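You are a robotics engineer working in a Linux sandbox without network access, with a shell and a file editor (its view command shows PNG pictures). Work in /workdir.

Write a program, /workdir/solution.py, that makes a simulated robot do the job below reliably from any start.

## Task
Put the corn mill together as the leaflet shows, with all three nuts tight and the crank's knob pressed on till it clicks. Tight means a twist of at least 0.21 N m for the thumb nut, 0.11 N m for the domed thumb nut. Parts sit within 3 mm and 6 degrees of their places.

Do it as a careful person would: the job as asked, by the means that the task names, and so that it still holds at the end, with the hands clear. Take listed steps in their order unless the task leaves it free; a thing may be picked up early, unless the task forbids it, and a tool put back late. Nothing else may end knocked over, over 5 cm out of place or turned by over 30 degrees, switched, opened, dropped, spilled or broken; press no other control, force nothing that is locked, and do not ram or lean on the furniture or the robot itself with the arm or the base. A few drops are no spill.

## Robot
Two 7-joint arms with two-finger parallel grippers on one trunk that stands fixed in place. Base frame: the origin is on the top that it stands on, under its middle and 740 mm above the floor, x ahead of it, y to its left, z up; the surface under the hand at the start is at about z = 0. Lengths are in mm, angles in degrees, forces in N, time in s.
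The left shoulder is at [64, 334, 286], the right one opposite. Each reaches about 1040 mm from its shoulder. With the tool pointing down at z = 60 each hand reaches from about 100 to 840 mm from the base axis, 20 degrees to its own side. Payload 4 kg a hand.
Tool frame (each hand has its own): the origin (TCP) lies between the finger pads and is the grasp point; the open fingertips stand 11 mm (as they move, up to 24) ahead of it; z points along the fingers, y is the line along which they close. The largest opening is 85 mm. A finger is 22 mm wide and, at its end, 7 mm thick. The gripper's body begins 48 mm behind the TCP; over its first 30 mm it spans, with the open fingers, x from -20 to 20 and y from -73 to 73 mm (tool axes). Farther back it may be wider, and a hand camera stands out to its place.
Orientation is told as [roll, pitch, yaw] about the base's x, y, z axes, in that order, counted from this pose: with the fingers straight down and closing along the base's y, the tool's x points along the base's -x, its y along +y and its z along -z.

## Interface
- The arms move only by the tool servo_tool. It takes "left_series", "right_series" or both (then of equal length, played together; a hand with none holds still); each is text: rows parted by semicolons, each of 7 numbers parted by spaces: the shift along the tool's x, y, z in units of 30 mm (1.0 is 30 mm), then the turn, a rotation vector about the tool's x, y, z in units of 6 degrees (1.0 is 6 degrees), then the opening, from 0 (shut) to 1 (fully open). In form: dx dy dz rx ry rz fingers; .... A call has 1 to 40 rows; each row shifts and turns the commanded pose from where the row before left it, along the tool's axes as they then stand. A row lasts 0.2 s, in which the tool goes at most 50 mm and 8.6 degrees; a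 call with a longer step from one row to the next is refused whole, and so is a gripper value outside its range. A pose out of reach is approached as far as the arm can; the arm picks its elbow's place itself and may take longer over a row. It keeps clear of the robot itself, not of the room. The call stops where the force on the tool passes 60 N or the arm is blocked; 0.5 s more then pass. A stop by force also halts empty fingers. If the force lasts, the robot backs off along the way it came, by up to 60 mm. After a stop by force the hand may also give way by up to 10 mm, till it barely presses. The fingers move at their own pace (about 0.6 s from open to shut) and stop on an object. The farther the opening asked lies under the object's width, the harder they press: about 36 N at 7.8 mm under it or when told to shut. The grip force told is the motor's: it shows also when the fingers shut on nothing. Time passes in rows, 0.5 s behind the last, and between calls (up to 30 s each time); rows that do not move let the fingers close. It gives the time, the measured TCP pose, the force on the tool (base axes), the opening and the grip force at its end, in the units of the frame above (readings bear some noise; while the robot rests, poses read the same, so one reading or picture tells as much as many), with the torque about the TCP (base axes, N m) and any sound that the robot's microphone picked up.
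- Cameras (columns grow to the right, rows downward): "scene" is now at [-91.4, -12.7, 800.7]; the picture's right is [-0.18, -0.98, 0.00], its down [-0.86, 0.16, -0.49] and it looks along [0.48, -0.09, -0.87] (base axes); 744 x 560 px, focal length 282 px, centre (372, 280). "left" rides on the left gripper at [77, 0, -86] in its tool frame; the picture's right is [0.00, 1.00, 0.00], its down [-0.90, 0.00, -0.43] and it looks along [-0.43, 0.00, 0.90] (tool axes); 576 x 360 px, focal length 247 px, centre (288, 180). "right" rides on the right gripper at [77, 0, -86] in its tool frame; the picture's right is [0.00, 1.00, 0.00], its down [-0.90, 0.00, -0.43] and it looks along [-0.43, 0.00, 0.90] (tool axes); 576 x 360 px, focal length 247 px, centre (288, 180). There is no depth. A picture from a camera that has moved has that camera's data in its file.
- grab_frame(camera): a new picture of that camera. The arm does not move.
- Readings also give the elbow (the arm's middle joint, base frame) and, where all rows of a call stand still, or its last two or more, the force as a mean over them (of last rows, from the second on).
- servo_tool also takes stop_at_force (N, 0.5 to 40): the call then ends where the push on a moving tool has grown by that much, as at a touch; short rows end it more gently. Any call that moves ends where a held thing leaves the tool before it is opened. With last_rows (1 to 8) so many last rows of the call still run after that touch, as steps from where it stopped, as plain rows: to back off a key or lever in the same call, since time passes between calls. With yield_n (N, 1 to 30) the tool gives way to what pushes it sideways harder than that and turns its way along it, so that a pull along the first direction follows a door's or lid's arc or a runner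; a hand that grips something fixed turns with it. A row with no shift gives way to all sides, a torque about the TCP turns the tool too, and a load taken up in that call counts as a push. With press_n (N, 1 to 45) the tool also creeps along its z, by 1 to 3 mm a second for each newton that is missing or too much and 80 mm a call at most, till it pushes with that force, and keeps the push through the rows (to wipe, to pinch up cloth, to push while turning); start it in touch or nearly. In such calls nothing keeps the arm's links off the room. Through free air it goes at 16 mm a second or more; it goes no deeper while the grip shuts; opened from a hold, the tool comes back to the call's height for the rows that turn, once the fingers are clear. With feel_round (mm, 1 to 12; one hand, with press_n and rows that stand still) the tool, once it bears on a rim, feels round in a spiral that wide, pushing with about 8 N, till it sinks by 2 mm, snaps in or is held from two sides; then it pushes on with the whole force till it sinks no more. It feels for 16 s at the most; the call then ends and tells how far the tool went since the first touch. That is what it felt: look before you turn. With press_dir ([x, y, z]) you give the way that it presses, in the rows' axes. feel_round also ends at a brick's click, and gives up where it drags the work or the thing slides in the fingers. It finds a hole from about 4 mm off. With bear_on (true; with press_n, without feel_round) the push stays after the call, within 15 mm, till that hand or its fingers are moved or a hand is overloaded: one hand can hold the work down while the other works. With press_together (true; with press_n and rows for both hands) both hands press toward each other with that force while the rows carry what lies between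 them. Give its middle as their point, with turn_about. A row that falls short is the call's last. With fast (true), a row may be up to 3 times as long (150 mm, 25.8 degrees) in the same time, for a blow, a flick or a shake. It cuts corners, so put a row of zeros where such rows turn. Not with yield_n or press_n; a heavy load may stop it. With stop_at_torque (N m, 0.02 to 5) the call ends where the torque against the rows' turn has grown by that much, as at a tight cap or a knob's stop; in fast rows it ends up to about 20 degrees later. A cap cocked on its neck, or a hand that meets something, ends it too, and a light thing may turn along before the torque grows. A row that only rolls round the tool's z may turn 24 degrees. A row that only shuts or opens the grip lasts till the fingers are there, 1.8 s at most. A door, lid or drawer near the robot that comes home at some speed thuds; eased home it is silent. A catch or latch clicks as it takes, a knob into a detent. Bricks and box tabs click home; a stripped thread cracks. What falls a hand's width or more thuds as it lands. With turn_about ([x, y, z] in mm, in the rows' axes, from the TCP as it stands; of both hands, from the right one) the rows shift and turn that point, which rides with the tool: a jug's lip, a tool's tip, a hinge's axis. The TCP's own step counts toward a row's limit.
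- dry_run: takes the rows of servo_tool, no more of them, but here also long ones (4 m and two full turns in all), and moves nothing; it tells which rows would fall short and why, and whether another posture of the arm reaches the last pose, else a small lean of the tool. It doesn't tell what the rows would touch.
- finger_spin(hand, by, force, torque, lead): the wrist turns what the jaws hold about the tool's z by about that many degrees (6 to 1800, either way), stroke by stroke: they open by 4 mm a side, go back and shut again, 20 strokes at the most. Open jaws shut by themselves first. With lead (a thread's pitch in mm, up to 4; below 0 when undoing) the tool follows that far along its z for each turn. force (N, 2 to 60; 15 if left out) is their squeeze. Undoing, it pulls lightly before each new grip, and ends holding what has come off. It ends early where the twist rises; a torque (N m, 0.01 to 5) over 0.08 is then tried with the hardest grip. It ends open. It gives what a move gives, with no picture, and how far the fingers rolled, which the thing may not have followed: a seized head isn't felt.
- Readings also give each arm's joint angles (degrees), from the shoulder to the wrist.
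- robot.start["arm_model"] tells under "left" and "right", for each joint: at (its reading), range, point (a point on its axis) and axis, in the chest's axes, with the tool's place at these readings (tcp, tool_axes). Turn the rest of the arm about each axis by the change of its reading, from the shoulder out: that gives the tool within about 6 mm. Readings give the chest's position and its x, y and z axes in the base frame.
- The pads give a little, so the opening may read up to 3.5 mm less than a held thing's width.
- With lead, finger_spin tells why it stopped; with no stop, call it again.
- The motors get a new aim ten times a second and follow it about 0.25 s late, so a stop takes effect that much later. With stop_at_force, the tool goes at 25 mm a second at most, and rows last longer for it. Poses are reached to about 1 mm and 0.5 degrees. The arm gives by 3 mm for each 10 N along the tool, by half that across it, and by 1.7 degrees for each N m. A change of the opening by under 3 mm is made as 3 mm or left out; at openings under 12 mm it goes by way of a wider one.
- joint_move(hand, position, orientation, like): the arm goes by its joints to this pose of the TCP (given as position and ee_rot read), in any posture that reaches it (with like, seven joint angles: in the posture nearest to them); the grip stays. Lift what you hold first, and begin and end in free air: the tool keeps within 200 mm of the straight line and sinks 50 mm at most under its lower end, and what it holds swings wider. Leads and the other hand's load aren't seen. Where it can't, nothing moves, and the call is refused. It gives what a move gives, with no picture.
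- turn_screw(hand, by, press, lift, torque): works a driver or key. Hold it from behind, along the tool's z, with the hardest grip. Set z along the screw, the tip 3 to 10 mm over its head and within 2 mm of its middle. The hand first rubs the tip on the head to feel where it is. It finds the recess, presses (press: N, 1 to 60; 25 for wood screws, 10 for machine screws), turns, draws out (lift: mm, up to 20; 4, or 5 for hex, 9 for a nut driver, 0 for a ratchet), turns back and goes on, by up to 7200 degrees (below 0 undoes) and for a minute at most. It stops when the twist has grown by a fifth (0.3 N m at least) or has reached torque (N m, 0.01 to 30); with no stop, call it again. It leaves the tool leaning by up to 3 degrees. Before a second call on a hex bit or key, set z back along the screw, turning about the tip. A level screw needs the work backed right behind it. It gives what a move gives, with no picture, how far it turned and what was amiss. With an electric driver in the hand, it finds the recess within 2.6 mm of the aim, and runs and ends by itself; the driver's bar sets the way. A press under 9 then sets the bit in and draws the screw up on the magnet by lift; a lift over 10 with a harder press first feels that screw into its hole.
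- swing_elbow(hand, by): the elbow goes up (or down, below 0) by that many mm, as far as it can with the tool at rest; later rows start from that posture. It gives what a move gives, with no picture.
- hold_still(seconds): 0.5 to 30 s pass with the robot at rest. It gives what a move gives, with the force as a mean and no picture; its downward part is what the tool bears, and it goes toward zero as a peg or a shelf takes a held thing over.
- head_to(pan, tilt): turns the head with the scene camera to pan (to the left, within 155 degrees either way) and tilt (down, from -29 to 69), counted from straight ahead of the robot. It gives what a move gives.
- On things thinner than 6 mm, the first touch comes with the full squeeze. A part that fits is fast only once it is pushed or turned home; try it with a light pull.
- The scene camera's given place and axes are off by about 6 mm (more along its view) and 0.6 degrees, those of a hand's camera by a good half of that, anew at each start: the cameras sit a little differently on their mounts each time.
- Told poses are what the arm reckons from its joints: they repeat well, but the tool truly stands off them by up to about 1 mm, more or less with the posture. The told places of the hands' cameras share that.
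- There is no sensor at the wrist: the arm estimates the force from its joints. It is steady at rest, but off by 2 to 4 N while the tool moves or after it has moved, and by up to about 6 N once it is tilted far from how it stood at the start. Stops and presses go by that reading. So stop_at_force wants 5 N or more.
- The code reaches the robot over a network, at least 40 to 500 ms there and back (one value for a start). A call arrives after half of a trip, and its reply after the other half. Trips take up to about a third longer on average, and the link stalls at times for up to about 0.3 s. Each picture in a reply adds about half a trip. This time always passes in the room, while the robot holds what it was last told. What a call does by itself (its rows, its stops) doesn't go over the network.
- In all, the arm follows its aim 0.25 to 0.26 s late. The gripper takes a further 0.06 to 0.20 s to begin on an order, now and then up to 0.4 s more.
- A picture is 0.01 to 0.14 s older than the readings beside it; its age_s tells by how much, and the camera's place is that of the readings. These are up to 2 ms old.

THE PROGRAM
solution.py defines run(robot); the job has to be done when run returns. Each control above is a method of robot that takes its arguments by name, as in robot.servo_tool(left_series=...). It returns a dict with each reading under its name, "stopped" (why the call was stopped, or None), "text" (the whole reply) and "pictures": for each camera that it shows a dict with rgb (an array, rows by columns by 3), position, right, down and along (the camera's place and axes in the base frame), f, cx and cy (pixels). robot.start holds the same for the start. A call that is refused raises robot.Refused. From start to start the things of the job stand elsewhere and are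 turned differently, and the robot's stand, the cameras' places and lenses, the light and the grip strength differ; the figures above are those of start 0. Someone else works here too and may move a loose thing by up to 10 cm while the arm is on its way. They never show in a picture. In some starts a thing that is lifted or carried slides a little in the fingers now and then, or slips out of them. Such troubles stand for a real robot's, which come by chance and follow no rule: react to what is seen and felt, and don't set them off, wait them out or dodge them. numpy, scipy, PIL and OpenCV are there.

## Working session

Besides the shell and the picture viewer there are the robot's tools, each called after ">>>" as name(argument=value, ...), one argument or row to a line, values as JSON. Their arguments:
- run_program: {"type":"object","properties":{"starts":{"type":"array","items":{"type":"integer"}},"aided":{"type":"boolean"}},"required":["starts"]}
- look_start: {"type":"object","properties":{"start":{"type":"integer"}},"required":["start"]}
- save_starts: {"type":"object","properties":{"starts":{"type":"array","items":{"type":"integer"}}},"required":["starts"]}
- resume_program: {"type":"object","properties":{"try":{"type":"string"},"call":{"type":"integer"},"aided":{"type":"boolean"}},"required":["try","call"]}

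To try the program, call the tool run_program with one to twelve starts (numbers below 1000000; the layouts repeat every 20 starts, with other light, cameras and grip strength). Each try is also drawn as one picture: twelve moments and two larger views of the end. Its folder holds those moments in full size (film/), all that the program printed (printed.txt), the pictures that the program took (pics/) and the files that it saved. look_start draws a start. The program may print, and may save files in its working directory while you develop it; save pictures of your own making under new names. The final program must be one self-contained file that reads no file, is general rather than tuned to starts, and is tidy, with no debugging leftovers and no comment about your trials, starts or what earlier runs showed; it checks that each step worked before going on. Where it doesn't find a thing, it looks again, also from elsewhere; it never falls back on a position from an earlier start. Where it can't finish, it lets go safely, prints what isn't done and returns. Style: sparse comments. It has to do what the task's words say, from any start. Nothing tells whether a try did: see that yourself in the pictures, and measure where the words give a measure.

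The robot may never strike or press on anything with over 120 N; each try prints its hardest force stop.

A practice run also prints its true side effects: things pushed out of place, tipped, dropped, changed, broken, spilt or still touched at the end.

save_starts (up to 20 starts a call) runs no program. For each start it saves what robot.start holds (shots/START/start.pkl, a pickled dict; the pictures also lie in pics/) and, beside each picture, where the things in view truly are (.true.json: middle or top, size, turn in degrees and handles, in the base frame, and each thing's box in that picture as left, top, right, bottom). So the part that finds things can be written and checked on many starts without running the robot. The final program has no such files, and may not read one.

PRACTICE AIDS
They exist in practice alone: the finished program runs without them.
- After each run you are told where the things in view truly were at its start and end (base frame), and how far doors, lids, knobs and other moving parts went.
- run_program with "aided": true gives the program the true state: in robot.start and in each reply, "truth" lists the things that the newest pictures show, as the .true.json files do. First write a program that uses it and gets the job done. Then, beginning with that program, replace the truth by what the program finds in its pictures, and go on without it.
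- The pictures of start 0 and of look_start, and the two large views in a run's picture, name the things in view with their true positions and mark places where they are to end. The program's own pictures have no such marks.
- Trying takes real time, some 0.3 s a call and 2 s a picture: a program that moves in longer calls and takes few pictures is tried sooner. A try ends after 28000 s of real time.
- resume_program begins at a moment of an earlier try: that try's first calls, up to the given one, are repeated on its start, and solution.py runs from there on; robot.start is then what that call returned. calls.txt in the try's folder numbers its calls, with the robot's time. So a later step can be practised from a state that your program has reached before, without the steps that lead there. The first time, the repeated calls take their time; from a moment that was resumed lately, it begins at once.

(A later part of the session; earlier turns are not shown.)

>>> run_program(
  starts=[132,133,134,135,136,137,138,139,140,141,144,148],
  aided=true,
)

```text
start 132: the program ran to its end; ended at 8639 s after 2212 calls; force stops 0; side effects: mill bridge was dropped, not set down; mill nut was dropped, not set down; mill bush was dropped, not set down; mill cone burr was dropped, not set down; picture: runs/022_start132/film.png
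truly, at the start (base frame, mm): corn mill case middle [348.0, -176.0, 88.0], turned -81.0 degrees; meal drawer middle [137.0, 30.0, 22.0], turned 158.0 degrees; ring burr middle [299.0, 109.0, 13.0], turned 68.0 degrees; spindle middle [214.0, 297.0, 84.0], turned -106.0 degrees; cone burr middle [161.0, -167.0, 16.0], turned 54.0 degrees; hopper middle [407.0, 87.0, 29.0], turned -90.0 degrees; bridge middle [491.0, -481.0, 6.0], turned -98.0 degrees; brass bush middle [408.0, -519.0, 12.0], turned -147.0 degrees; setting ring middle [270.0, -337.0, 8.0], turned -36.0 degrees; crank middle [277.0, -493.0, 16.0], turned 84.0 degrees; sleeve middle [490.0, 178.0, 38.0], turned -64.0 degrees; sleeve middle [299.0, 242.0, 38.0], turned -76.0 degrees; thumb nut middle [527.0, -627.0, 8.0], turned -69.0 degrees; thumb nut middle [162.0, -234.0, 8.0], turned -110.0 degrees; domed thumb nut middle [210.0, -287.0, 10.0], turned -82.0 degrees; crank knob middle [348.0, -348.0, 15.0], turned 27.0 degrees
truly, at the end (base frame, mm): corn mill case middle [348.0, -176.0, 88.0], turned -81.0 degrees; meal drawer middle [137.0, 30.0, 22.0], turned 158.0 degrees; ring burr middle [348.0, -175.0, 87.0], turned 32.0 degrees; cone burr middle [348.0, -176.0, 100.0], turned -165.0 degrees; hopper middle [347.0, -175.0, 121.0], turned 145.0 degrees; bridge middle [347.0, -176.0, 156.0], turned -81.0 degrees; setting ring middle [348.0, -177.0, 183.0], turned 78.0 degrees; crank middle [353.0, -217.0, 204.0], turned -82.0 degrees; sleeve middle [334.0, -89.0, 112.0], turned 143.0 degrees; sleeve middle [362.0, -263.0, 112.0], turned -22.0 degrees; thumb nut middle [361.0, -263.0, 170.0], turned 52.0 degrees; thumb nut middle [278.0, -228.0, 11.0], turned -175.0 degrees; domed thumb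 nut middle [348.0, -177.0, 213.0], turned -140.0 degrees; crank knob middle [359.0, -258.0, 220.0], turned -27.0 degrees; spindle holder middle [214.0, 297.0, 14.0], turned -106.0 degrees
drawer: dropped on purpose
drawer: the thumb nut slipped out of the fingers
drawer: the way of the drawer cannot be cleared
drawer: the drawer is not to be found
drawer: the way of the drawer cannot be cleared
drawer: the way of the drawer cannot be cleared
drawer: the way of the drawer cannot be cleared
drawer: the way of the drawer cannot be cleared
drawer: the way of the drawer cannot be cleared
drawer: the way of the drawer cannot be cleared
drawer: the way of the drawer cannot be cleared
drawer: the way of the drawer cannot be cleared
FAILED 0
sleeve: dropped on purpose
bridge: the bridge slipped out of the fingers
bridge: dropped on purpose
bush: the bush is not as it seemed
bush: dropped on purpose
thumb nut: dropped on purpose
thumb nut: no grip suits the thumb nut
thumb nut: the thumb nut is not to be found
thumb nut: no grip suits the thumb nut
thumb nut: no grip suits the thumb nut
thumb nut: the thumb nut is not to be found
thumb nut: no grip suits the thumb nut
thumb nut: no grip suits the thumb nut
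thumb nut: no grip suits the thumb nut
thumb nut: no grip suits the thumb nut
thumb nut: no grip suits the thumb nut
thumb nut: no grip suits the thumb nut
thumb nut: no grip suits the thumb nut
FAILED 10
domed nut: the domed nut slipped out of the fingers
domed nut: dropped on purpose
domed nut: dropped on purpose
domed nut: the domed nut slipped out of the fingers
end

start 133: the program ran to its end; ended at 4806 s after 1723 calls; force stops 1, the hardest at 60 N; side effects: none; picture: runs/022_start133/film.png
truly, at the start (base frame, mm): corn mill case middle [419.0, -108.0, 88.0], turned -107.0 degrees; meal drawer middle [210.0, 2.0, 22.0], turned 4.0 degrees; ring burr middle [397.0, 368.0, 13.0], turned -90.0 degrees; spindle middle [238.0, 271.0, 84.0], turned -89.0 degrees; cone burr middle [371.0, 120.0, 16.0], turned 46.0 degrees; hopper middle [596.0, 187.0, 29.0], turned 127.0 degrees; bridge middle [454.0, -447.0, 6.0], turned -91.0 degrees; brass bush middle [582.0, -424.0, 12.0], turned 134.0 degrees; setting ring middle [229.0, -500.0, 8.0], turned -37.0 degrees; crank middle [323.0, -360.0, 16.0], turned -70.0 degrees; sleeve middle [386.0, 182.0, 38.0], turned -113.0 degrees; sleeve middle [344.0, 223.0, 38.0], turned -53.0 degrees; thumb nut middle [271.0, -269.0, 8.0], turned -2.0 degrees; thumb nut middle [522.0, -595.0, 8.0], turned 22.0 degrees; domed thumb nut middle [401.0, -369.0, 10.0], turned -121.0 degrees; crank knob middle [231.0, -372.0, 15.0], turned -18.0 degrees
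truly, at the end (base frame, mm): corn mill case middle [430.0, 90.0, 88.0], turned -158.0 degrees; meal drawer middle [422.0, 112.0, 34.0], turned -158.0 degrees; ring burr middle [429.0, 90.0, 87.0], turned 157.0 degrees; spindle middle [430.0, 90.0, 137.0], turned -45.0 degrees; cone burr middle [429.0, 90.0, 100.0], turned -1.0 degrees; hopper middle [429.0, 90.0, 121.0], turned 160.0 degrees; bridge middle [430.0, 91.0, 156.0], turned 22.0 degrees; brass bush middle [430.0, 90.0, 162.0], turned -178.0 degrees; setting ring middle [429.0, 90.0, 183.0], turned -110.0 degrees; crank middle [457.0, 120.0, 204.0], turned 47.0 degrees; sleeve middle [349.0, 57.0, 112.0], turned -133.0 degrees; sleeve middle [511.0, 124.0, 112.0], turned 0.0 degrees; thumb nut middle [512.0, 124.0, 170.0], turned -60.0 degrees; thumb nut middle [349.0, 57.0, 170.0], turned -11.0 degrees; domed thumb nut middle [429.0, 90.0, 213.0], turned 60.0 degrees; crank knob middle [325.0, -507.0, 15.0], turned 138.0 degrees
bridge: dropped on purpose
thumb nut: dropped on purpose
thumb nut: the thumb nut is not to be found
thumb nut: the thumb nut has got away
thumb nut: the thumb nut has got away
thumb nut: the thumb nut has got away
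thumb nut: dropped on purpose
thumb nut: the thumb nut slipped out of the fingers
setting ring: dropped on purpose
crank: the crank slipped out of the fingers
crank: dropped on purpose
domed nut: dropped on purpose
knob: the knob is not where it was
knob: the knob is not to be found
knob: the left arm was stopped: stopped (left hand): the force on the tool passed its limit at 60 N (the readings are from after the stop); the commanded pose is now the measured one
knob: the case is not where it was
knob: the case is not to be found
knob: the case is not to be found
knob: the case is not to be found
knob: the case is not to be found
knob: the case is not to be found
knob: the case is not to be found
knob: the case is not to be found
knob: the case is not to be found
FAILED 14
end

start 134: the program ran to its end; ended at 2476 s after 1003 calls; force stops 0; side effects: mill drawer was dropped, not set down; mill crank was dropped, not set down; mill ring burr was dropped, not set down; mill bush was dropped, not set down; picture: runs/022_start134/film.png
truly, at the start (base frame, mm): corn mill case middle [408.0, -77.0, 88.0], turned -70.0 degrees; meal drawer middle [219.0, -23.0, 22.0], turned 21.0 degrees; ring burr middle [536.0, 232.0, 13.0], turned -130.0 degrees; spindle middle [306.0, 339.0, 84.0], turned -108.0 degrees; cone burr middle [197.0, 163.0, 16.0], turned 150.0 degrees; hopper middle [386.0, 128.0, 29.0], turned -80.0 degrees; bridge middle [161.0, -341.0, 6.0], turned 96.0 degrees; brass bush middle [227.0, -354.0, 12.0], turned -70.0 degrees; setting ring middle [492.0, -343.0, 8.0], turned 112.0 degrees; crank middle [342.0, -283.0, 16.0], turned 91.0 degrees; sleeve middle [475.0, 334.0, 38.0], turned -81.0 degrees; sleeve middle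 [366.0, 277.0, 38.0], turned -113.0 degrees; thumb nut middle [412.0, -328.0, 8.0], turned 12.0 degrees; thumb nut middle [252.0, -487.0, 8.0], turned -14.0 degrees; domed thumb nut middle [573.0, -292.0, 10.0], turned -8.0 degrees; crank knob middle [260.0, -165.0, 15.0], turned -69.0 degrees
truly, at the end (base frame, mm): corn mill case middle [408.0, -77.0, 88.0], turned -70.0 degrees; meal drawer middle [388.0, -84.0, 34.0], turned -70.0 degrees; ring burr middle [408.0, -78.0, 87.0], turned -16.0 degrees; cone burr middle [408.0, -77.0, 100.0], turned 47.0 degrees; hopper middle [408.0, -77.0, 121.0], turned -107.0 degrees; bridge middle [408.0, -78.0, 156.0], turned 110.0 degrees; brass bush middle [408.0, -78.0, 162.0], turned -8.0 degrees; setting ring middle [408.0, -79.0, 183.0], turned 76.0 degrees; crank middle [422.0, -117.0, 204.0], turned -72.0 degrees; sleeve middle [438.0, -160.0, 112.0], turned -34.0 degrees; sleeve middle [379.0, 5.0, 112.0], turned 138.0 degrees; thumb nut middle [438.0, -160.0, 170.0], turned -119.0 degrees; thumb nut middle [378.0, 6.0, 170.0], turned 33.0 degrees; domed thumb nut middle [409.0, -79.0, 213.0], turned 15.0 degrees; crank knob middle [435.0, -156.0, 220.0], turned 3.0 degrees; spindle holder middle [306.0, 338.0, 14.0], turned -108.0 degrees
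drawer: dropped on purpose
ring burr: dropped on purpose
sleeve: dropped on purpose
sleeve: dropped on purpose
bush: dropped on purpose
bush: dropped on purpose
bush: dropped on purpose
thumb nut: the thumb nut slipped out of the fingers
domed nut: the domed nut slipped out of the fingers
end

start 135: the program ran to its end; ended at 4682 s after 1444 calls; force stops 0; side effects: none; picture: runs/022_start135/film.png
truly, at the start (base frame, mm): corn mill case middle [237.0, 41.0, 88.0], turned -175.0 degrees; meal drawer middle [570.0, 386.0, 22.0], turned 64.0 degrees; ring burr middle [263.0, 252.0, 13.0], turned 7.0 degrees; spindle middle [198.0, 346.0, 84.0], turned -125.0 degrees; cone burr middle [407.0, 3.0, 16.0], turned -5.0 degrees; hopper middle [374.0, 250.0, 29.0], turned -178.0 degrees; bridge middle [504.0, -377.0, 6.0], turned 80.0 degrees; brass bush middle [413.0, -401.0, 12.0], turned -45.0 degrees; setting ring middle [308.0, -489.0, 8.0], turned -145.0 degrees; crank middle [464.0, -88.0, 16.0], turned 104.0 degrees; sleeve middle [574.0, 248.0, 38.0], turned -59.0 degrees; sleeve middle [466.0, 240.0, 38.0], turned -128.0 degrees; thumb nut middle [401.0, -514.0, 8.0], turned -72.0 degrees; thumb nut middle [193.0, -199.0, 8.0], turned -8.0 degrees; domed thumb nut middle [326.0, -185.0, 10.0], turned 79.0 degrees; crank knob middle [166.0, -269.0, 15.0], turned -153.0 degrees
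truly, at the end (base frame, mm): 
drawer: dropped on purpose
drawer: the drawer is not to be found
drawer: the drawer has got away
drawer: the drawer sits askew in the fingers
cone burr: dropped on purpose
cone burr: the cone burr is not to be found
cone burr: no grip suits the cone burr
cone burr: the cone burr is not to be found
cone burr: the cone burr is not to be found
cone burr: the cone burr is not to be found
cone burr: the cone burr is not to be found
cone burr: the cone burr is not to be found
cone burr: the cone burr is not to be found
cone burr: the cone burr is not to be found
cone burr: the cone burr is not to be found
cone burr: the cone burr is not to be found
FAILED 3
bush: the fingers missed the bush
bush: the bush is not to be found
bush: the bush slipped out of the fingers
thumb nut: the thumb nut slipped out of the fingers
domed nut: dropped on purpose
knob: dropped on purpose
end

start 136: the simulator could not run this start; take another

start 137: the program ran to its end; ended at 2730 s after 1070 calls; force stops 0; side effects: none; picture: runs/022_start137/film.png
truly, at the start (base frame, mm): corn mill case middle [421.0, -173.0, 88.0], turned -77.0 degrees; meal drawer middle [261.0, 31.0, 22.0], turned -4.0 degrees; ring burr middle [308.0, 350.0, 13.0], turned 72.0 degrees; spindle middle [217.0, 286.0, 84.0], turned -119.0 degrees; cone burr middle [248.0, -96.0, 16.0], turned 113.0 degrees; hopper middle [419.0, 70.0, 29.0], turned 28.0 degrees; bridge middle [529.0, -428.0, 6.0], turned -26.0 degrees; setting ring middle [384.0, -665.0, 8.0], turned 129.0 degrees; crank middle [152.0, -113.0, 16.0], turned 177.0 degrees; sleeve middle [491.0, 190.0, 38.0], turned -60.0 degrees; sleeve middle [307.0, 187.0, 38.0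], turned -77.0 degrees; thumb nut middle [330.0, -510.0, 8.0], turned -101.0 degrees; domed thumb nut middle [345.0, -339.0, 10.0], turned 168.0 degrees; crank knob middle [253.0, -584.0, 15.0], turned 124.0 degrees; leaflet middle [629.0, -135.0, 133.0], turned -90.0 degrees
truly, at the end (base frame, mm): corn mill case middle [421.0, -173.0, 88.0], turned -77.0 degrees; meal drawer middle [400.0, -177.0, 34.0], turned -77.0 degrees; ring burr middle [422.0, -174.0, 87.0], turned 99.0 degrees; spindle middle [422.0, -174.0, 137.0], turned 100.0 degrees; cone burr middle [422.0, -174.0, 100.0], turned 180.0 degrees; hopper middle [422.0, -174.0, 121.0], turned -65.0 degrees; bridge middle [422.0, -173.0, 156.0], turned 103.0 degrees; brass bush middle [422.0, -174.0, 162.0], turned 50.0 degrees; setting ring middle [422.0, -174.0, 183.0], turned 173.0 degrees; crank middle [429.0, -214.0, 204.0], turned -81.0 degrees; sleeve middle [402.0, -87.0, 112.0], turned -94.0 degrees; sleeve middle [440.0, -259.0, 112.0], turned 105.0 degrees; thumb nut middle [402.0, -88.0, 170.0], turned 61.0 degrees; thumb nut middle [440.0, -259.0, 170.0], turned -160.0 degrees; domed thumb nut middle [422.0, -174.0, 213.0], turned 132.0 degrees; crank knob middle [435.0, -255.0, 220.0], turned -44.0 degrees
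drawer: dropped on purpose
drawer: the drawer is not where it was
spindle: dropped on purpose
spindle: dropped on purpose
spindle: dropped on purpose
spindle: dropped on purpose
hopper: the hopper is not where it was
hopper: the hopper is not where it was
hopper: the hopper is not where it was
hopper: the fingers missed the hopper
thumb nut: dropped on purpose
thumb nut: dropped on purpose
end

start 138: the program ran to its end; ended at 2566 s after 1023 calls; force stops 0; side effects: none; picture: runs/022_start138/film.png
truly, at the start (base frame, mm): corn mill case middle [403.0, -49.0, 88.0], turned -95.0 degrees; meal drawer middle [191.0, -72.0, 22.0], turned 95.0 degrees; ring burr middle [236.0, 108.0, 13.0], turned -61.0 degrees; spindle middle [270.0, 334.0, 84.0], turned -74.0 degrees; cone burr middle [338.0, 142.0, 16.0], turned -145.0 degrees; hopper middle [452.0, 173.0, 29.0], turned -93.0 degrees; bridge middle [567.0, -407.0, 6.0], turned 70.0 degrees; brass bush middle [158.0, -312.0, 12.0], turned 33.0 degrees; setting ring middle [293.0, -327.0, 8.0], turned -59.0 degrees; crank middle [511.0, -201.0, 16.0], turned -178.0 degrees; sleeve middle [351.0, 309.0, 38.0], turned -59.0 degrees; sleeve middle [506.0, 381.0, 38.0], turned -113.0 degrees; thumb nut middle [209.0, -419.0, 8.0], turned -149.0 degrees; thumb nut middle [460.0, -383.0, 8.0], turned 65.0 degrees; domed thumb nut middle [327.0, -243.0, 10.0], turned 4.0 degrees; crank knob middle [239.0, -525.0, 15.0], turned -13.0 degrees
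truly, at the end (base frame, mm): corn mill case middle [403.0, -49.0, 88.0], turned -95.0 degrees; meal drawer middle [382.0, -48.0, 34.0], turned -95.0 degrees; ring burr middle [404.0, -49.0, 87.0], turned -60.0 degrees; cone burr middle [403.0, -50.0, 100.0], turned -27.0 degrees; hopper middle [404.0, -50.0, 121.0], turned -162.0 degrees; bridge middle [403.0, -49.0, 156.0], turned 85.0 degrees; setting ring middle [403.0, -50.0, 183.0], turned 61.0 degrees; crank middle [398.0, -90.0, 204.0], turned -98.0 degrees; sleeve middle [410.0, 39.0, 112.0], turned 57.0 degrees; sleeve middle [396.0, -138.0, 112.0], turned -156.0 degrees; thumb nut middle [396.0, -137.0, 170.0], turned 50.0 degrees; thumb nut middle [410.0, 38.0, 170.0], turned -138.0 degrees; domed thumb nut middle [403.0, -51.0, 213.0], turned -36.0 degrees; crank knob middle [392.0, -131.0, 220.0], turned 7.0 degrees; spindle holder middle [269.0, 333.0, 14.0], turned -74.0 degrees
ring burr: the ring burr is not where it was
ring burr: dropped on purpose
cone burr: dropped on purpose
hopper: dropped on purpose
hopper: the fingers missed the hopper
sleeve: dropped on purpose
sleeve: dropped on purpose
sleeve: the sleeve slipped out of the fingers
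sleeve: dropped on purpose
sleeve: the sleeve slipped out of the fingers
bush: dropped on purpose
domed nut: the domed nut slipped out of the fingers
domed nut: the domed nut slipped out of the fingers
end

start 139: the program ran to its end; ended at 2745 s after 1065 calls; force stops 0; side effects: mill spindle was dropped, not set down; mill sleeve was dropped, not set down; mill cone burr was dropped, not set down; picture: runs/022_start139/film.png
truly, at the start (base frame, mm): corn mill case middle [385.0, 106.0, 88.0], turned -93.0 degrees; meal drawer middle [266.0, 362.0, 22.0], turned 87.0 degrees; ring burr middle [69.0, 460.0, 13.0], turned -98.0 degrees; spindle middle [273.0, 524.0, 84.0], turned -101.0 degrees; cone burr middle [462.0, 465.0, 16.0], turned 179.0 degrees; hopper middle [199.0, 176.0, 29.0], turned 121.0 degrees; bridge middle [491.0, -330.0, 6.0], turned -97.0 degrees; brass bush middle [428.0, -94.0, 12.0], turned -73.0 degrees; setting ring middle [428.0, -150.0, 8.0], turned -40.0 degrees; crank middle [203.0, -79.0, 16.0], turned -169.0 degrees; sleeve middle [376.0, 379.0, 38.0], turned -54.0 degrees; sleeve middle [489.0, 523.0, 38.0], turned -114.0 degrees; thumb nut middle [366.0, -286.0, 8.0], turned 99.0 degrees; thumb nut middle [246.0, -165.0, 8.0], turned 21.0 degrees; domed thumb nut middle [257.0, 16.0, 10.0], turned -37.0 degrees; crank knob middle [322.0, -173.0, 15.0], turned -88.0 degrees
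truly, at the end (base frame, mm): corn mill case middle [385.0, 107.0, 88.0], turned -93.0 degrees; meal drawer middle [267.0, 334.0, 66.0], turned -180.0 degrees; ring burr middle [384.0, 107.0, 87.0], turned 48.0 degrees; cone burr middle [385.0, 107.0, 100.0], turned -109.0 degrees; hopper middle [385.0, 107.0, 121.0], turned -136.0 degrees; bridge middle [384.0, 107.0, 156.0], turned -93.0 degrees; setting ring middle [385.0, 106.0, 183.0], turned 35.0 degrees; crank middle [384.0, 66.0, 204.0], turned -91.0 degrees; sleeve middle [381.0, 19.0, 112.0], turned -8.0 degrees; sleeve middle [388.0, 195.0, 112.0], turned -150.0 degrees; thumb nut middle [389.0, 195.0, 170.0], turned 121.0 degrees; thumb nut middle [380.0, 19.0, 170.0], turned 28.0 degrees; domed thumb nut middle [385.0, 106.0, 213.0], turned -100.0 degrees; crank knob middle [383.0, 25.0, 220.0], turned 119.0 degrees
drawer: the right arm has no free way
drawer: the right arm has no free way
drawer: the hopper is not where it was
drawer: dropped on purpose
drawer: the right arm was stopped: stopped in row 19 (right hand): the force on the tool changed by as much as was asked; the commanded pose now lies on the row's line, as far along as the tool got
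drawer: the right arm was stopped: stopped in row 19 (right hand): the force on the tool changed by as much as was asked; the commanded pose now lies on the row's line, as far along as the tool got
drawer: the right arm was stopped: stopped in row 19 (right hand): the force on the tool changed by as much as was asked; the commanded pose now lies on the row's line, as far along as the tool got
drawer: the right arm was stopped: stopped in row 19 (right hand): the force on the tool changed by as much as was asked; the commanded pose now lies on the row's line, as far along as the tool got
drawer: the right arm was stopped: stopped in row 10 (right hand): the force on the tool changed by as much as was asked; the commanded pose now lies on the row's line, as far along as the tool got
drawer: the right arm was stopped: stopped in row 10 (right hand): the force on the tool changed by as much as was asked; the commanded pose now lies on the row's line, as far along as the tool got
drawer: the left arm was stopped: stopped in row 7 (left hand): the force on the tool changed by as much as was asked; the commanded pose now lies on the row's line, as far along as the tool got
drawer: the left arm was stopped: stopped in row 7 (left hand): the force on the tool changed by as much as was asked; the commanded pose now lies on the row's line, as far along as the tool got
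FAILED 0
spindle: dropped on purpose
cone burr: dropped on purpose
cone burr: dropped on purpose
cone burr: dropped on purpose
cone burr: the fingers missed the cone burr
cone burr: the fingers missed the cone burr
cone burr: the fingers missed the cone burr
sleeve: dropped on purpose
sleeve: dropped on purpose
end

start 140: the program ran to its end; ended at 2772 s after 998 calls; force stops 0; side effects: mill drawer was dropped, not set down; mill hopper was dropped, not set down; mill spindle was dropped, not set down; mill nut was dropped, not set down; picture: runs/022_start140/film.png
truly, at the start (base frame, mm): corn mill case middle [357.0, -110.0, 88.0], turned 163.0 degrees; meal drawer middle [201.0, 141.0, 22.0], turned 153.0 degrees; ring burr middle [569.0, 269.0, 13.0], turned -39.0 degrees; spindle middle [287.0, 338.0, 84.0], turned -64.0 degrees; cone burr middle [351.0, 259.0, 16.0], turned -48.0 degrees; hopper middle [422.0, 103.0, 29.0], turned -154.0 degrees; bridge middle [425.0, -459.0, 6.0], turned -6.0 degrees; brass bush middle [207.0, -322.0, 12.0], turned 102.0 degrees; crank middle [320.0, -362.0, 16.0], turned 149.0 degrees; sleeve middle [449.0, 219.0, 38.0], turned -91.0 degrees; sleeve middle [407.0, 334.0, 38.0], turned -100.0 degrees; thumb nut middle [154.0, -329.0, 8.0], turned 38.0 degrees; thumb nut middle [258.0, -463.0, 8.0], turned -56.0 degrees; crank knob middle [253.0, -253.0, 15.0], turned -2.0 degrees; leaflet middle [620.0, -20.0, 133.0], turned -87.0 degrees
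truly, at the end (base frame, mm): corn mill case middle [357.0, -110.0, 88.0], turned 163.0 degrees; meal drawer middle [363.0, -90.0, 34.0], turned 163.0 degrees; hopper middle [357.0, -110.0, 121.0], turned -102.0 degrees; bridge middle [357.0, -110.0, 156.0], turned -17.0 degrees; setting ring middle [356.0, -110.0, 183.0], turned -129.0 degrees; crank middle [318.0, -97.0, 204.0], turned 162.0 degrees; sleeve middle [273.0, -85.0, 112.0], turned 137.0 degrees; thumb nut middle [273.0, -85.0, 170.0], turned -56.0 degrees; thumb nut middle [441.0, -136.0, 170.0], turned -92.0 degrees; domed thumb nut middle [356.0, -110.0, 213.0], turned -8.0 degrees; crank knob middle [278.0, -84.0, 220.0], turned 41.0 degrees; spindle holder middle [287.0, 338.0, 14.0], turned -64.0 degrees
drawer: dropped on purpose
drawer: dropped on purpose
ring burr: dropped on purpose
spindle: dropped on purpose
sleeve: dropped on purpose
thumb nut: dropped on purpose
thumb nut: dropped on purpose
thumb nut: the thumb nut is not where it was
end

start 141: the program ran to its end; ended at 2264 s after 872 calls; force stops 0; side effects: mill bridge was dropped, not set down; mill sleeve was dropped, not set down; picture: runs/022_start141/film.png
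truly, at the start (base frame, mm): corn mill case middle [333.0, -94.0, 88.0], turned 20.0 degrees; meal drawer middle [241.0, 116.0, 22.0], turned -92.0 degrees; ring burr middle [285.0, 437.0, 13.0], turned 148.0 degrees; spindle middle [256.0, 287.0, 84.0], turned -106.0 degrees; cone burr middle [568.0, 242.0, 16.0], turned 53.0 degrees; hopper middle [401.0, 97.0, 29.0], turned -75.0 degrees; bridge middle [504.0, -390.0, 6.0], turned -3.0 degrees; brass bush middle [304.0, -358.0, 12.0], turned -53.0 degrees; setting ring middle [378.0, -481.0, 8.0], turned 179.0 degrees; crank middle [469.0, -568.0, 16.0], turned -2.0 degrees; sleeve middle [501.0, 187.0, 38.0], turned -78.0 degrees; sleeve middle [314.0, 216.0, 38.0], turned -60.0 degrees; thumb nut middle [144.0, -121.0, 8.0], turned 124.0 degrees; thumb nut middle [170.0, 17.0, 8.0], turned 130.0 degrees; crank knob middle [168.0, -274.0, 15.0], turned 134.0 degrees; leaflet middle [579.0, -85.0, 133.0], turned -90.0 degrees
truly, at the end (base frame, mm): corn mill case middle [333.0, -94.0, 88.0], turned 20.0 degrees; meal drawer middle [341.0, -114.0, 34.0], turned 20.0 degrees; ring burr middle [333.0, -94.0, 87.0], turned -12.0 degrees; spindle middle [334.0, -94.0, 137.0], turned 108.0 degrees; cone burr middle [333.0, -94.0, 100.0], turned -174.0 degrees; hopper middle [333.0, -93.0, 121.0], turned -84.0 degrees; bridge middle [333.0, -94.0, 156.0], turned 20.0 degrees; brass bush middle [333.0, -94.0, 162.0], turned 56.0 degrees; setting ring middle [334.0, -94.0, 183.0], turned 82.0 degrees; crank middle [372.0, -81.0, 204.0], turned 18.0 degrees; sleeve middle [416.0, -63.0, 112.0], turned 155.0 degrees; sleeve middle [250.0, -125.0, 112.0], turned 72.0 degrees; thumb nut middle [251.0, -124.0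, 170.0], turned 54.0 degrees; thumb nut middle [416.0, -63.0, 170.0], turned 120.0 degrees; domed thumb nut middle [334.0, -93.0, 213.0], turned 86.0 degrees; crank knob middle [412.0, -69.0, 220.0], turned 65.0 degrees
cone burr: dropped on purpose
sleeve: dropped on purpose
sleeve: dropped on purpose
bridge: dropped on purpose
bridge: dropped on purpose
bridge: no grip suits the bridge
bridge: no grip suits the bridge
bridge: no grip suits the bridge
setting ring: dropped on purpose
domed nut: dropped on purpose
end

start 144: the program ran to its end; ended at 2596 s after 942 calls; force stops 0; side effects: none; picture: runs/022_start144/film.png
truly, at the start (base frame, mm): corn mill case middle [362.0, 33.0, 88.0], turned -95.0 degrees; meal drawer middle [233.0, 233.0, 22.0], turned -82.0 degrees; ring burr middle [467.0, 439.0, 13.0], turned 173.0 degrees; spindle middle [210.0, 342.0, 84.0], turned -55.0 degrees; cone burr middle [391.0, 279.0, 16.0], turned 155.0 degrees; hopper middle [135.0, 82.0, 29.0], turned 71.0 degrees; bridge middle [504.0, -285.0, 6.0], turned -167.0 degrees; brass bush middle [284.0, -292.0, 12.0], turned -4.0 degrees; setting ring middle [302.0, -347.0, 8.0], turned 149.0 degrees; crank middle [212.0, -60.0, 16.0], turned -70.0 degrees; sleeve middle [468.0, 358.0, 38.0], turned -97.0 degrees; sleeve middle [393.0, 352.0, 38.0], turned -84.0 degrees; thumb nut middle [266.0, -153.0, 8.0], turned 121.0 degrees; thumb nut middle [139.0, -44.0, 8.0], turned -15.0 degrees; domed thumb nut middle [64.0, -135.0, 10.0], turned 69.0 degrees; crank knob middle [381.0, -382.0, 15.0], turned -98.0 degrees
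truly, at the end (base frame, mm): corn mill case middle [363.0, 33.0, 88.0], turned -95.0 degrees; meal drawer middle [341.0, 34.0, 34.0], turned -95.0 degrees; ring burr middle [363.0, 33.0, 87.0], turned 2.0 degrees; cone burr middle [363.0, 33.0, 100.0], turned -130.0 degrees; hopper middle [362.0, 33.0, 121.0], turned -1.0 degrees; bridge middle [363.0, 33.0, 156.0], turned -95.0 degrees; setting ring middle [363.0, 33.0, 183.0], turned -97.0 degrees; crank middle [361.0, -8.0, 204.0], turned -92.0 degrees; sleeve middle [371.0, 121.0, 112.0], turned 123.0 degrees; sleeve middle [355.0, -54.0, 112.0], turned 150.0 degrees; thumb nut middle [371.0, 121.0, 170.0], turned -114.0 degrees; thumb nut middle [354.0, -55.0, 170.0], turned -124.0 degrees; domed thumb nut middle [363.0, 33.0, 213.0], turned 5.0 degrees; crank knob middle [360.0, -49.0, 220.0], turned 76.0 degrees; spindle holder middle [210.0, 342.0, 14.0], turned -55.0 degrees
drawer: dropped on purpose
spindle: dropped on purpose
spindle: no grip suits the spindle
hopper: dropped on purpose
sleeve: dropped on purpose
thumb nut: dropped on purpose
setting ring: dropped on purpose
knob: dropped on purpose
end

start 148: the program ran to its end; ended at 4034 s after 1501 calls; force stops 0; side effects: mill nut was dropped, not set down; mill bridge was dropped, not set down; mill nut was dropped, not set down; picture: runs/022_start148/film.png
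truly, at the start (base frame, mm): corn mill case middle [395.0, 65.0, 88.0], turned -90.0 degrees; meal drawer middle [252.0, 281.0, 22.0], turned -34.0 degrees; ring burr middle [503.0, 541.0, 13.0], turned 34.0 degrees; spindle middle [279.0, 444.0, 84.0], turned -71.0 degrees; cone burr middle [312.0, 548.0, 16.0], turned 138.0 degrees; hopper middle [204.0, 113.0, 29.0], turned -175.0 degrees; bridge middle [221.0, -449.0, 6.0], turned -8.0 degrees; brass bush middle [400.0, -309.0, 12.0], turned 44.0 degrees; setting ring middle [242.0, -134.0, 8.0], turned 11.0 degrees; crank middle [365.0, -175.0, 16.0], turned 4.0 degrees; sleeve middle [429.0, 402.0, 38.0], turned -110.0 degrees; sleeve middle [544.0, 340.0, 38.0], turned -109.0 degrees; thumb nut middle [372.0, 237.0, 8.0], turned 102.0 degrees; thumb nut middle [444.0, -90.0, 8.0], turned -10.0 degrees; domed thumb nut middle [294.0, 97.0, 10.0], turned 104.0 degrees; crank knob middle [480.0, -201.0, 15.0], turned 16.0 degrees
truly, at the end (base frame, mm): corn mill case middle [395.0, 66.0, 88.0], turned -90.0 degrees; meal drawer middle [373.0, 65.0, 34.0], turned -90.0 degrees; ring burr middle [395.0, 66.0, 87.0], turned -148.0 degrees; cone burr middle [394.0, 66.0, 100.0], turned -167.0 degrees; hopper middle [395.0, 66.0, 121.0], turned -40.0 degrees; bridge middle [395.0, 65.0, 156.0], turned -90.0 degrees; setting ring middle [395.0, 66.0, 182.0], turned 55.0 degrees; crank middle [406.0, 27.0, 205.0], turned -74.0 degrees; sleeve middle [394.0, 154.0, 112.0], turned 132.0 degrees; sleeve middle [395.0, -23.0, 112.0], turned 147.0 degrees; thumb nut middle [395.0, -22.0, 170.0], turned -65.0 degrees; thumb nut middle [394.0, 154.0, 170.0], turned -22.0 degrees; domed thumb nut middle [395.0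, 66.0, 213.0], turned 141.0 degrees; crank knob middle [720.0, -190.0, 15.0], turned -4.0 degrees; spindle holder middle [279.0, 444.0, 14.0], turned -71.0 degrees
drawer: dropped on purpose
bridge: dropped on purpose
thumb nut: dropped on purpose
thumb nut: dropped on purpose
thumb nut: dropped on purpose
setting ring: dropped on purpose
domed nut: dropped on purpose
knob: the knob is not to be found
knob: no grip suits the knob
knob: the knob is not to be found
knob: no grip suits the knob
knob: the knob is not to be found
knob: no grip suits the knob
knob: the fingers missed the knob
knob: the knob is not to be found
knob: the knob is not where it was
knob: no grip suits the knob
knob: the knob is not to be found
knob: no grip suits the knob
FAILED 14
end
```

```bash
cd /workdir; ls runs | tail -15; cp old/final020.py solution.py; for f in /tmp/dd0.txt /tmp/dd1.txt; do wc -l $f; grep -c FAILED $f; done; grep -h "FAILED\|Traceback\|BUG" /tmp/dd?.txt | cut -c1-8 | tr '\n' ' '; ls -la --time-style=full-iso runs/022_start1*/log.pkl
```

```text
020_start109
020_start110
020_start111
022_start132
022_start133
022_start134
022_start135
022_start136
022_start137
022_start138
022_start139
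022_start140
022_start141
022_start144
022_start148
30 /tmp/dd0.txt
10
30 /tmp/dd1.txt
10
22 254s  32 723s  44 238s  46 912s  48 66s 2 54 175s  58 582s  60 153s  70 383s  78 86s 5 21 237s  23 329s  25 305s  29 1036s 35 271s  49 87s 5 51 155s  63 135s  67 613s  75 452s  -rw-r--r-- 1 agent agent 2523901 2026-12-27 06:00:47.824220565 +0000 runs/022_start132/log.pkl
-rw-r--r-- 1 agent agent 2521994 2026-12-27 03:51:38.557996232 +0000 runs/022_start133/log.pkl
-rw-r--r-- 1 agent agent 2521137 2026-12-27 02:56:33.858979539 +0000 runs/022_start134/log.pkl
-rw-r--r-- 1 agent agent 2522144 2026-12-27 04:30:41.800630269 +0000 runs/022_start135/log.pkl
-rw-r--r-- 1 agent agent 2502051 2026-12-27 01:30:03.076652455 +0000 runs/022_start136/log.pkl
-rw-r--r-- 1 agent agent 2521467 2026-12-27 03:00:23.093984020 +0000 runs/022_start137/log.pkl
-rw-r--r-- 1 agent agent 2522220 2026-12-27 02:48:54.262127140 +0000 runs/022_start138/log.pkl
-rw-r--r-- 1 agent agent 2522004 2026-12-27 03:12:18.221688629 +0000 runs/022_start139/log.pkl
-rw-r--r-- 1 agent agent 2521643 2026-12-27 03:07:34.342825633 +0000 runs/022_start140/log.pkl
-rw-r--r-- 1 agent agent 2521360 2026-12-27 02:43:34.206094888 +0000 runs/022_start141/log.pkl
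-rw-r--r-- 1 agent agent 2521465 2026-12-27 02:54:27.845931977 +0000 runs/022_start144/log.pkl
-rw-r--r-- 1 agent agent 2520909 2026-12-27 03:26:30.665937334 +0000 runs/022_start148/log.pkl
```

```bash
cd /workdir/runs; n=$(grep -n "=== step 14" 022_start133/notes.txt | cut -d: -f1); tail -n +$n 022_start133/notes.txt | grep -v glance | head -60 | cut -c1-230; echo; grep "COMPARE knob\|COMPARE domed\|COMPARE crank\|DROP crank\|DROP domed" 022_start133/notes.txt | cut -c1-230; echo ======148; n=$(grep -n "=== step 13" 022_start148/notes.txt | cut -d: -f1); tail -n +$n 022_start148/notes.txt | grep "knob\|DROP\|TROUBLE\|===" | head -40 | cut -c1-230
```

```text
[1385 3708s] === step 14
[1389 3717s] confirm case 0.83 0.36 [-0.32 -0.17  0.  ] -0.04
[1389 3717s] crank 0.4 1.08 0.63
[1389 3717s] set aside knob [515.19 243.27   0.  ] [0. 0. 1.]
[1389 3717s] reach for knob left 55 13.65
[1393 3730s] confirm knob 0.5 1.0 [-6.36  4.16  0.  ] 0.38
[1393 3730s] rivals [0.4]
[1395 3732s] confirm knob 0.36 1.0 [-0.14 -0.    0.  ] -0.22
[1395 3732s] TROUBLE the knob is not where it was
[1399 3739s] swept 37 1 0.0
[1399 3739s] still lost ['knob']
[1402 3746s] swept 142 1 0.0
[1402 3746s] still lost ['knob']
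[1427 3806s] swept 1297 9 36.88
[1432 3819s] found knob 0.46 [ 324.25 -519.5    22.4 ] -1.0 [(0.46, 'knob', 0, -1.0), (0.46, 'knob', 0, -1.0)]
[1436 3833s] still lost ['knob']
[1444 3853s] swept 67 4 5.5
[1456 3889s] still lost ['knob']
[1466 3921s] swept 245 4 19.5
[1478 3963s] still lost ['knob']
[1478 3963s] COMPARE knob lost belief [ 324.25 -519.5    22.4 ] [-0.  0. -1.] truth [323.0, -531.0, 23.0] 152 -109.0 [-6.0, 51.0]
[1478 3963s] TROUBLE the knob is not to be found
[1482 3982s] swept 126 2 0.0
[1482 3982s] found knob 0.39 [ 327.44 -527.21   15.27] 0.12 [(0.35, 'knob', 7, 1.0), (0.28, 'knob', 3, 0.1)]
[1487 3992s] still lost ['knob']
[1489 3997s] swept 63 1 0.0
[1500 4020s] still lost ['knob']
[1508 4040s] swept 858 4 51.0
[1519 4063s] found knob 0.38 [425.36 148.13  15.27] 0.12 [(0.34, 'knob', 2, 0.1), (0.34, 'knob', 685, 0.1)]
[1520 4079s]    >> joint_move stops so far: 1, the hardest at 60 N | stopped (left hand): the force on the tool passed its limit at 60 N (the readings are from after the stop); the commanded pose is now the measured one
[1520 4079s] TROUBLE the left arm was stopped: stopped (left hand): the force on the tool passed its limit at 60 N (the readings are from after the stop); the commanded pose is now the measured one
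[1521 4082s]    >> servo_tool stops so far: 1, the hardest at 60 N
[1522 4086s]    >> joint_move stops so far: 1, the hardest at 60 N
[1523 4086s] confirm case 0.07 0.36 [0.03 0.   0.  ] -0.01
[1523 4086s] TROUBLE the case is not where it was
[1524 4089s]    >> joint_move stops so far: 1, the hardest at 60 N
[1525 4089s] swept 119 1 2.0
[1525 4089s] still lost ['case']
[1526 4091s]    >> joint_move stops so far: 1, the hardest at 60 N
[1528 4096s]    >> joint_move stops so far: 1, the hardest at 60 N
[1529 4096s] swept 373 2 14.5
[1529 4096s] still lost ['case']
[1530 4102s]    >> joint_move stops so far: 1, the hardest at 60 N
[1532 4108s]    >> joint_move stops so far: 1, the hardest at 60 N
[1534 4114s]    >> joint_move stops so far: 1, the hardest at 60 N
[1536 4118s]    >> joint_move stops so far: 1, the hardest at 60 N
[1537 4120s]    >> joint_move stops so far: 1, the hardest at 60 N
[1538 4125s]    >> joint_move stops so far: 1, the hardest at 60 N
[1539 4126s]    >> joint_move stops so far: 1, the hardest at 60 N
[1541 4131s]    >> joint_move stops so far: 1, the hardest at 60 N
[1542 4134s]    >> joint_move stops so far: 1, the hardest at 60 N
[1544 4136s]    >> joint_move stops so far: 1, the hardest at 60 N
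[1545 4140s]    >> joint_move stops so far: 1, the hardest at 60 N
[1547 4142s]    >> joint_move stops so far: 1, the hardest at 60 N
[1548 4142s] swept 1119 7 51.38
[1548 4142s] still lost ['case']
[1549 4152s]    >> joint_move stops so far: 1, the hardest at 60 N
[1551 4154s]    >> joint_move stops so far: 1, the hardest at 60 N
[1553 4158s]    >> joint_move stops so far: 1, the hardest at 60 N
[1555 4162s]    >> joint_move stops so far: 1, the hardest at 60 N

[949 2448s] COMPARE knob found belief [693.44 476.02  16.26] [-0.99  0.    0.12] truth [323.0, -531.0, 23.0] 152 -109.0 [-6.0, 51.0]
[1176 3090s] COMPARE crank found belief [ 322.85 -359.43   16.  ] [0. 0. 1.] truth [323.0, -360.0, 16.0] 0 -70.0 [0.0, 32.0]
[1188 3126s] DROP crank near 116.81 [ 429.56 -364.34  149.2 ]
[1200 3155s] COMPARE crank found belief [ 415.93 -341.21   16.  ] [0. 0. 1.] truth [416.0, -342.0, 16.0] 0 -79.0 [0.0, 32.0]
[1240 3242s] DROP domed nut near 176.1 [395.49  24.82 185.08]
[1253 3271s] COMPARE domed nut found belief [402.92  30.49   9.05] [-0.  0. -1.] truth [403.0, 30.0, 10.0] 180 74.0 [0.0, 19.0]
[1286 3378s] COMPARE domed nut found belief [271.62  91.21  12.15] [-1.  0.  0.] truth [271.0, 91.0, 12.0] 90 -90.0 [-6.0, 30.0]
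[1478 3963s] COMPARE knob lost belief [ 324.25 -519.5    22.4 ] [-0.  0. -1.] truth [323.0, -531.0, 23.0] 152 -109.0 [-6.0, 51.0]
[1655 4520s] COMPARE knob found belief [ 324.45 -505.73   16.26] [-0.99  0.    0.12] truth [325.0, -507.0, 15.0] 83 138.0 [-6.0, 36.0]
======148
[704 1759s] === step 13
[718 1785s] DROP domed nut near 111.81 [ 464.95 -179.16  122.34]
[720 1788s] TROUBLE dropped on purpose
[745 1846s] glance knob 0.04 0.05 1.0 [-0.72 -1.38]
[815 2112s] === step 14
[818 2117s] still lost ['knob']
[826 2136s] still lost ['knob']
[844 2182s] still lost ['knob']
[859 2231s] still lost ['knob']
[884 2293s] still lost ['knob']
[884 2293s] COMPARE knob lost belief [ 481.18 -201.92   16.26] [-0.99  0.    0.12] truth [720.0, -190.0, 15.0] 83 -4.0 [-4.0, 34.0]
[884 2293s] TROUBLE the knob is not to be found
[886 2303s] still lost ['knob']
[891 2313s] still lost ['knob']
[911 2373s] found knob 0.39 [544.64 674.26  15.27] 0.12 [(0.38, 'knob', 38, 0.1), (0.36, 'knob', 997, 0.1)]
[917 2397s] still lost ['knob']
[936 2446s] found knob 0.4 [ 716.23 -192.15   22.4 ] 1.0 [(0.32, 'knob', 3, -1.0), (0.3, 'knob', 9, 1.0)]
[938 2451s] found knob 0.42 [ 716.31 -192.06   22.4 ] 1.0 [(0.42, 'knob', 0, 1.0), (0.33, 'knob', 3, -1.0)]
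[940 2454s] found knob 0.44 [ 716.4  -192.11   22.4 ] 1.0 [(0.33, 'knob', 3, -1.0), (0.33, 'knob', 9, 1.0)]
[940 2454s] COMPARE knob found belief [ 716.4  -192.11   22.4 ] [0. 0. 1.] truth [720.0, -190.0, 15.0] 83 -4.0 [-4.0, 34.0]
[942 2459s] TROUBLE no grip suits the knob
[946 2475s] still lost ['knob']
[951 2495s] still lost ['knob']
[968 2540s] still lost ['knob']
[988 2606s] still lost ['knob']
[1010 2660s] still lost ['knob']
[1010 2660s] COMPARE knob lost belief [ 716.4  -192.11   22.4 ] [0. 0. 1.] truth [720.0, -190.0, 15.0] 83 -4.0 [-4.0, 34.0]
[1010 2660s] TROUBLE the knob is not to be found
[1012 2671s] still lost ['knob']
[1016 2680s] still lost ['knob']
[1041 2741s] still lost ['knob']
[1058 2797s] still lost ['knob']
[1074 2837s] found knob 0.42 [ 716.91 -192.19   15.27] 0.12 [(0.38, 'knob', 7, 1.0), (0.38, 'knob', 7, 1.0)]
[1074 2837s] found knob 0.42 [ 716.95 -192.25   15.27] 0.12 [(0.38, 'knob', 7, 1.0), (0.35, 'knob', 9, -1.0)]
[1074 2837s] found knob 0.42 [ 716.97 -192.26   15.27] 0.12 [(0.38, 'knob', 7, 1.0), (0.35, 'knob', 9, -1.0)]
[1074 2837s] COMPARE knob found belief [ 717.84 -191.07   16.26] [-0.99  0.    0.12] truth [720.0, -190.0, 15.0] 83 -4.0 [-4.0, 34.0]
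[1076 2853s] TROUBLE no grip suits the knob
[1078 2860s] still lost ['knob']
[1080 2862s] still lost ['knob']
[1101 2902s] still lost ['knob']
```

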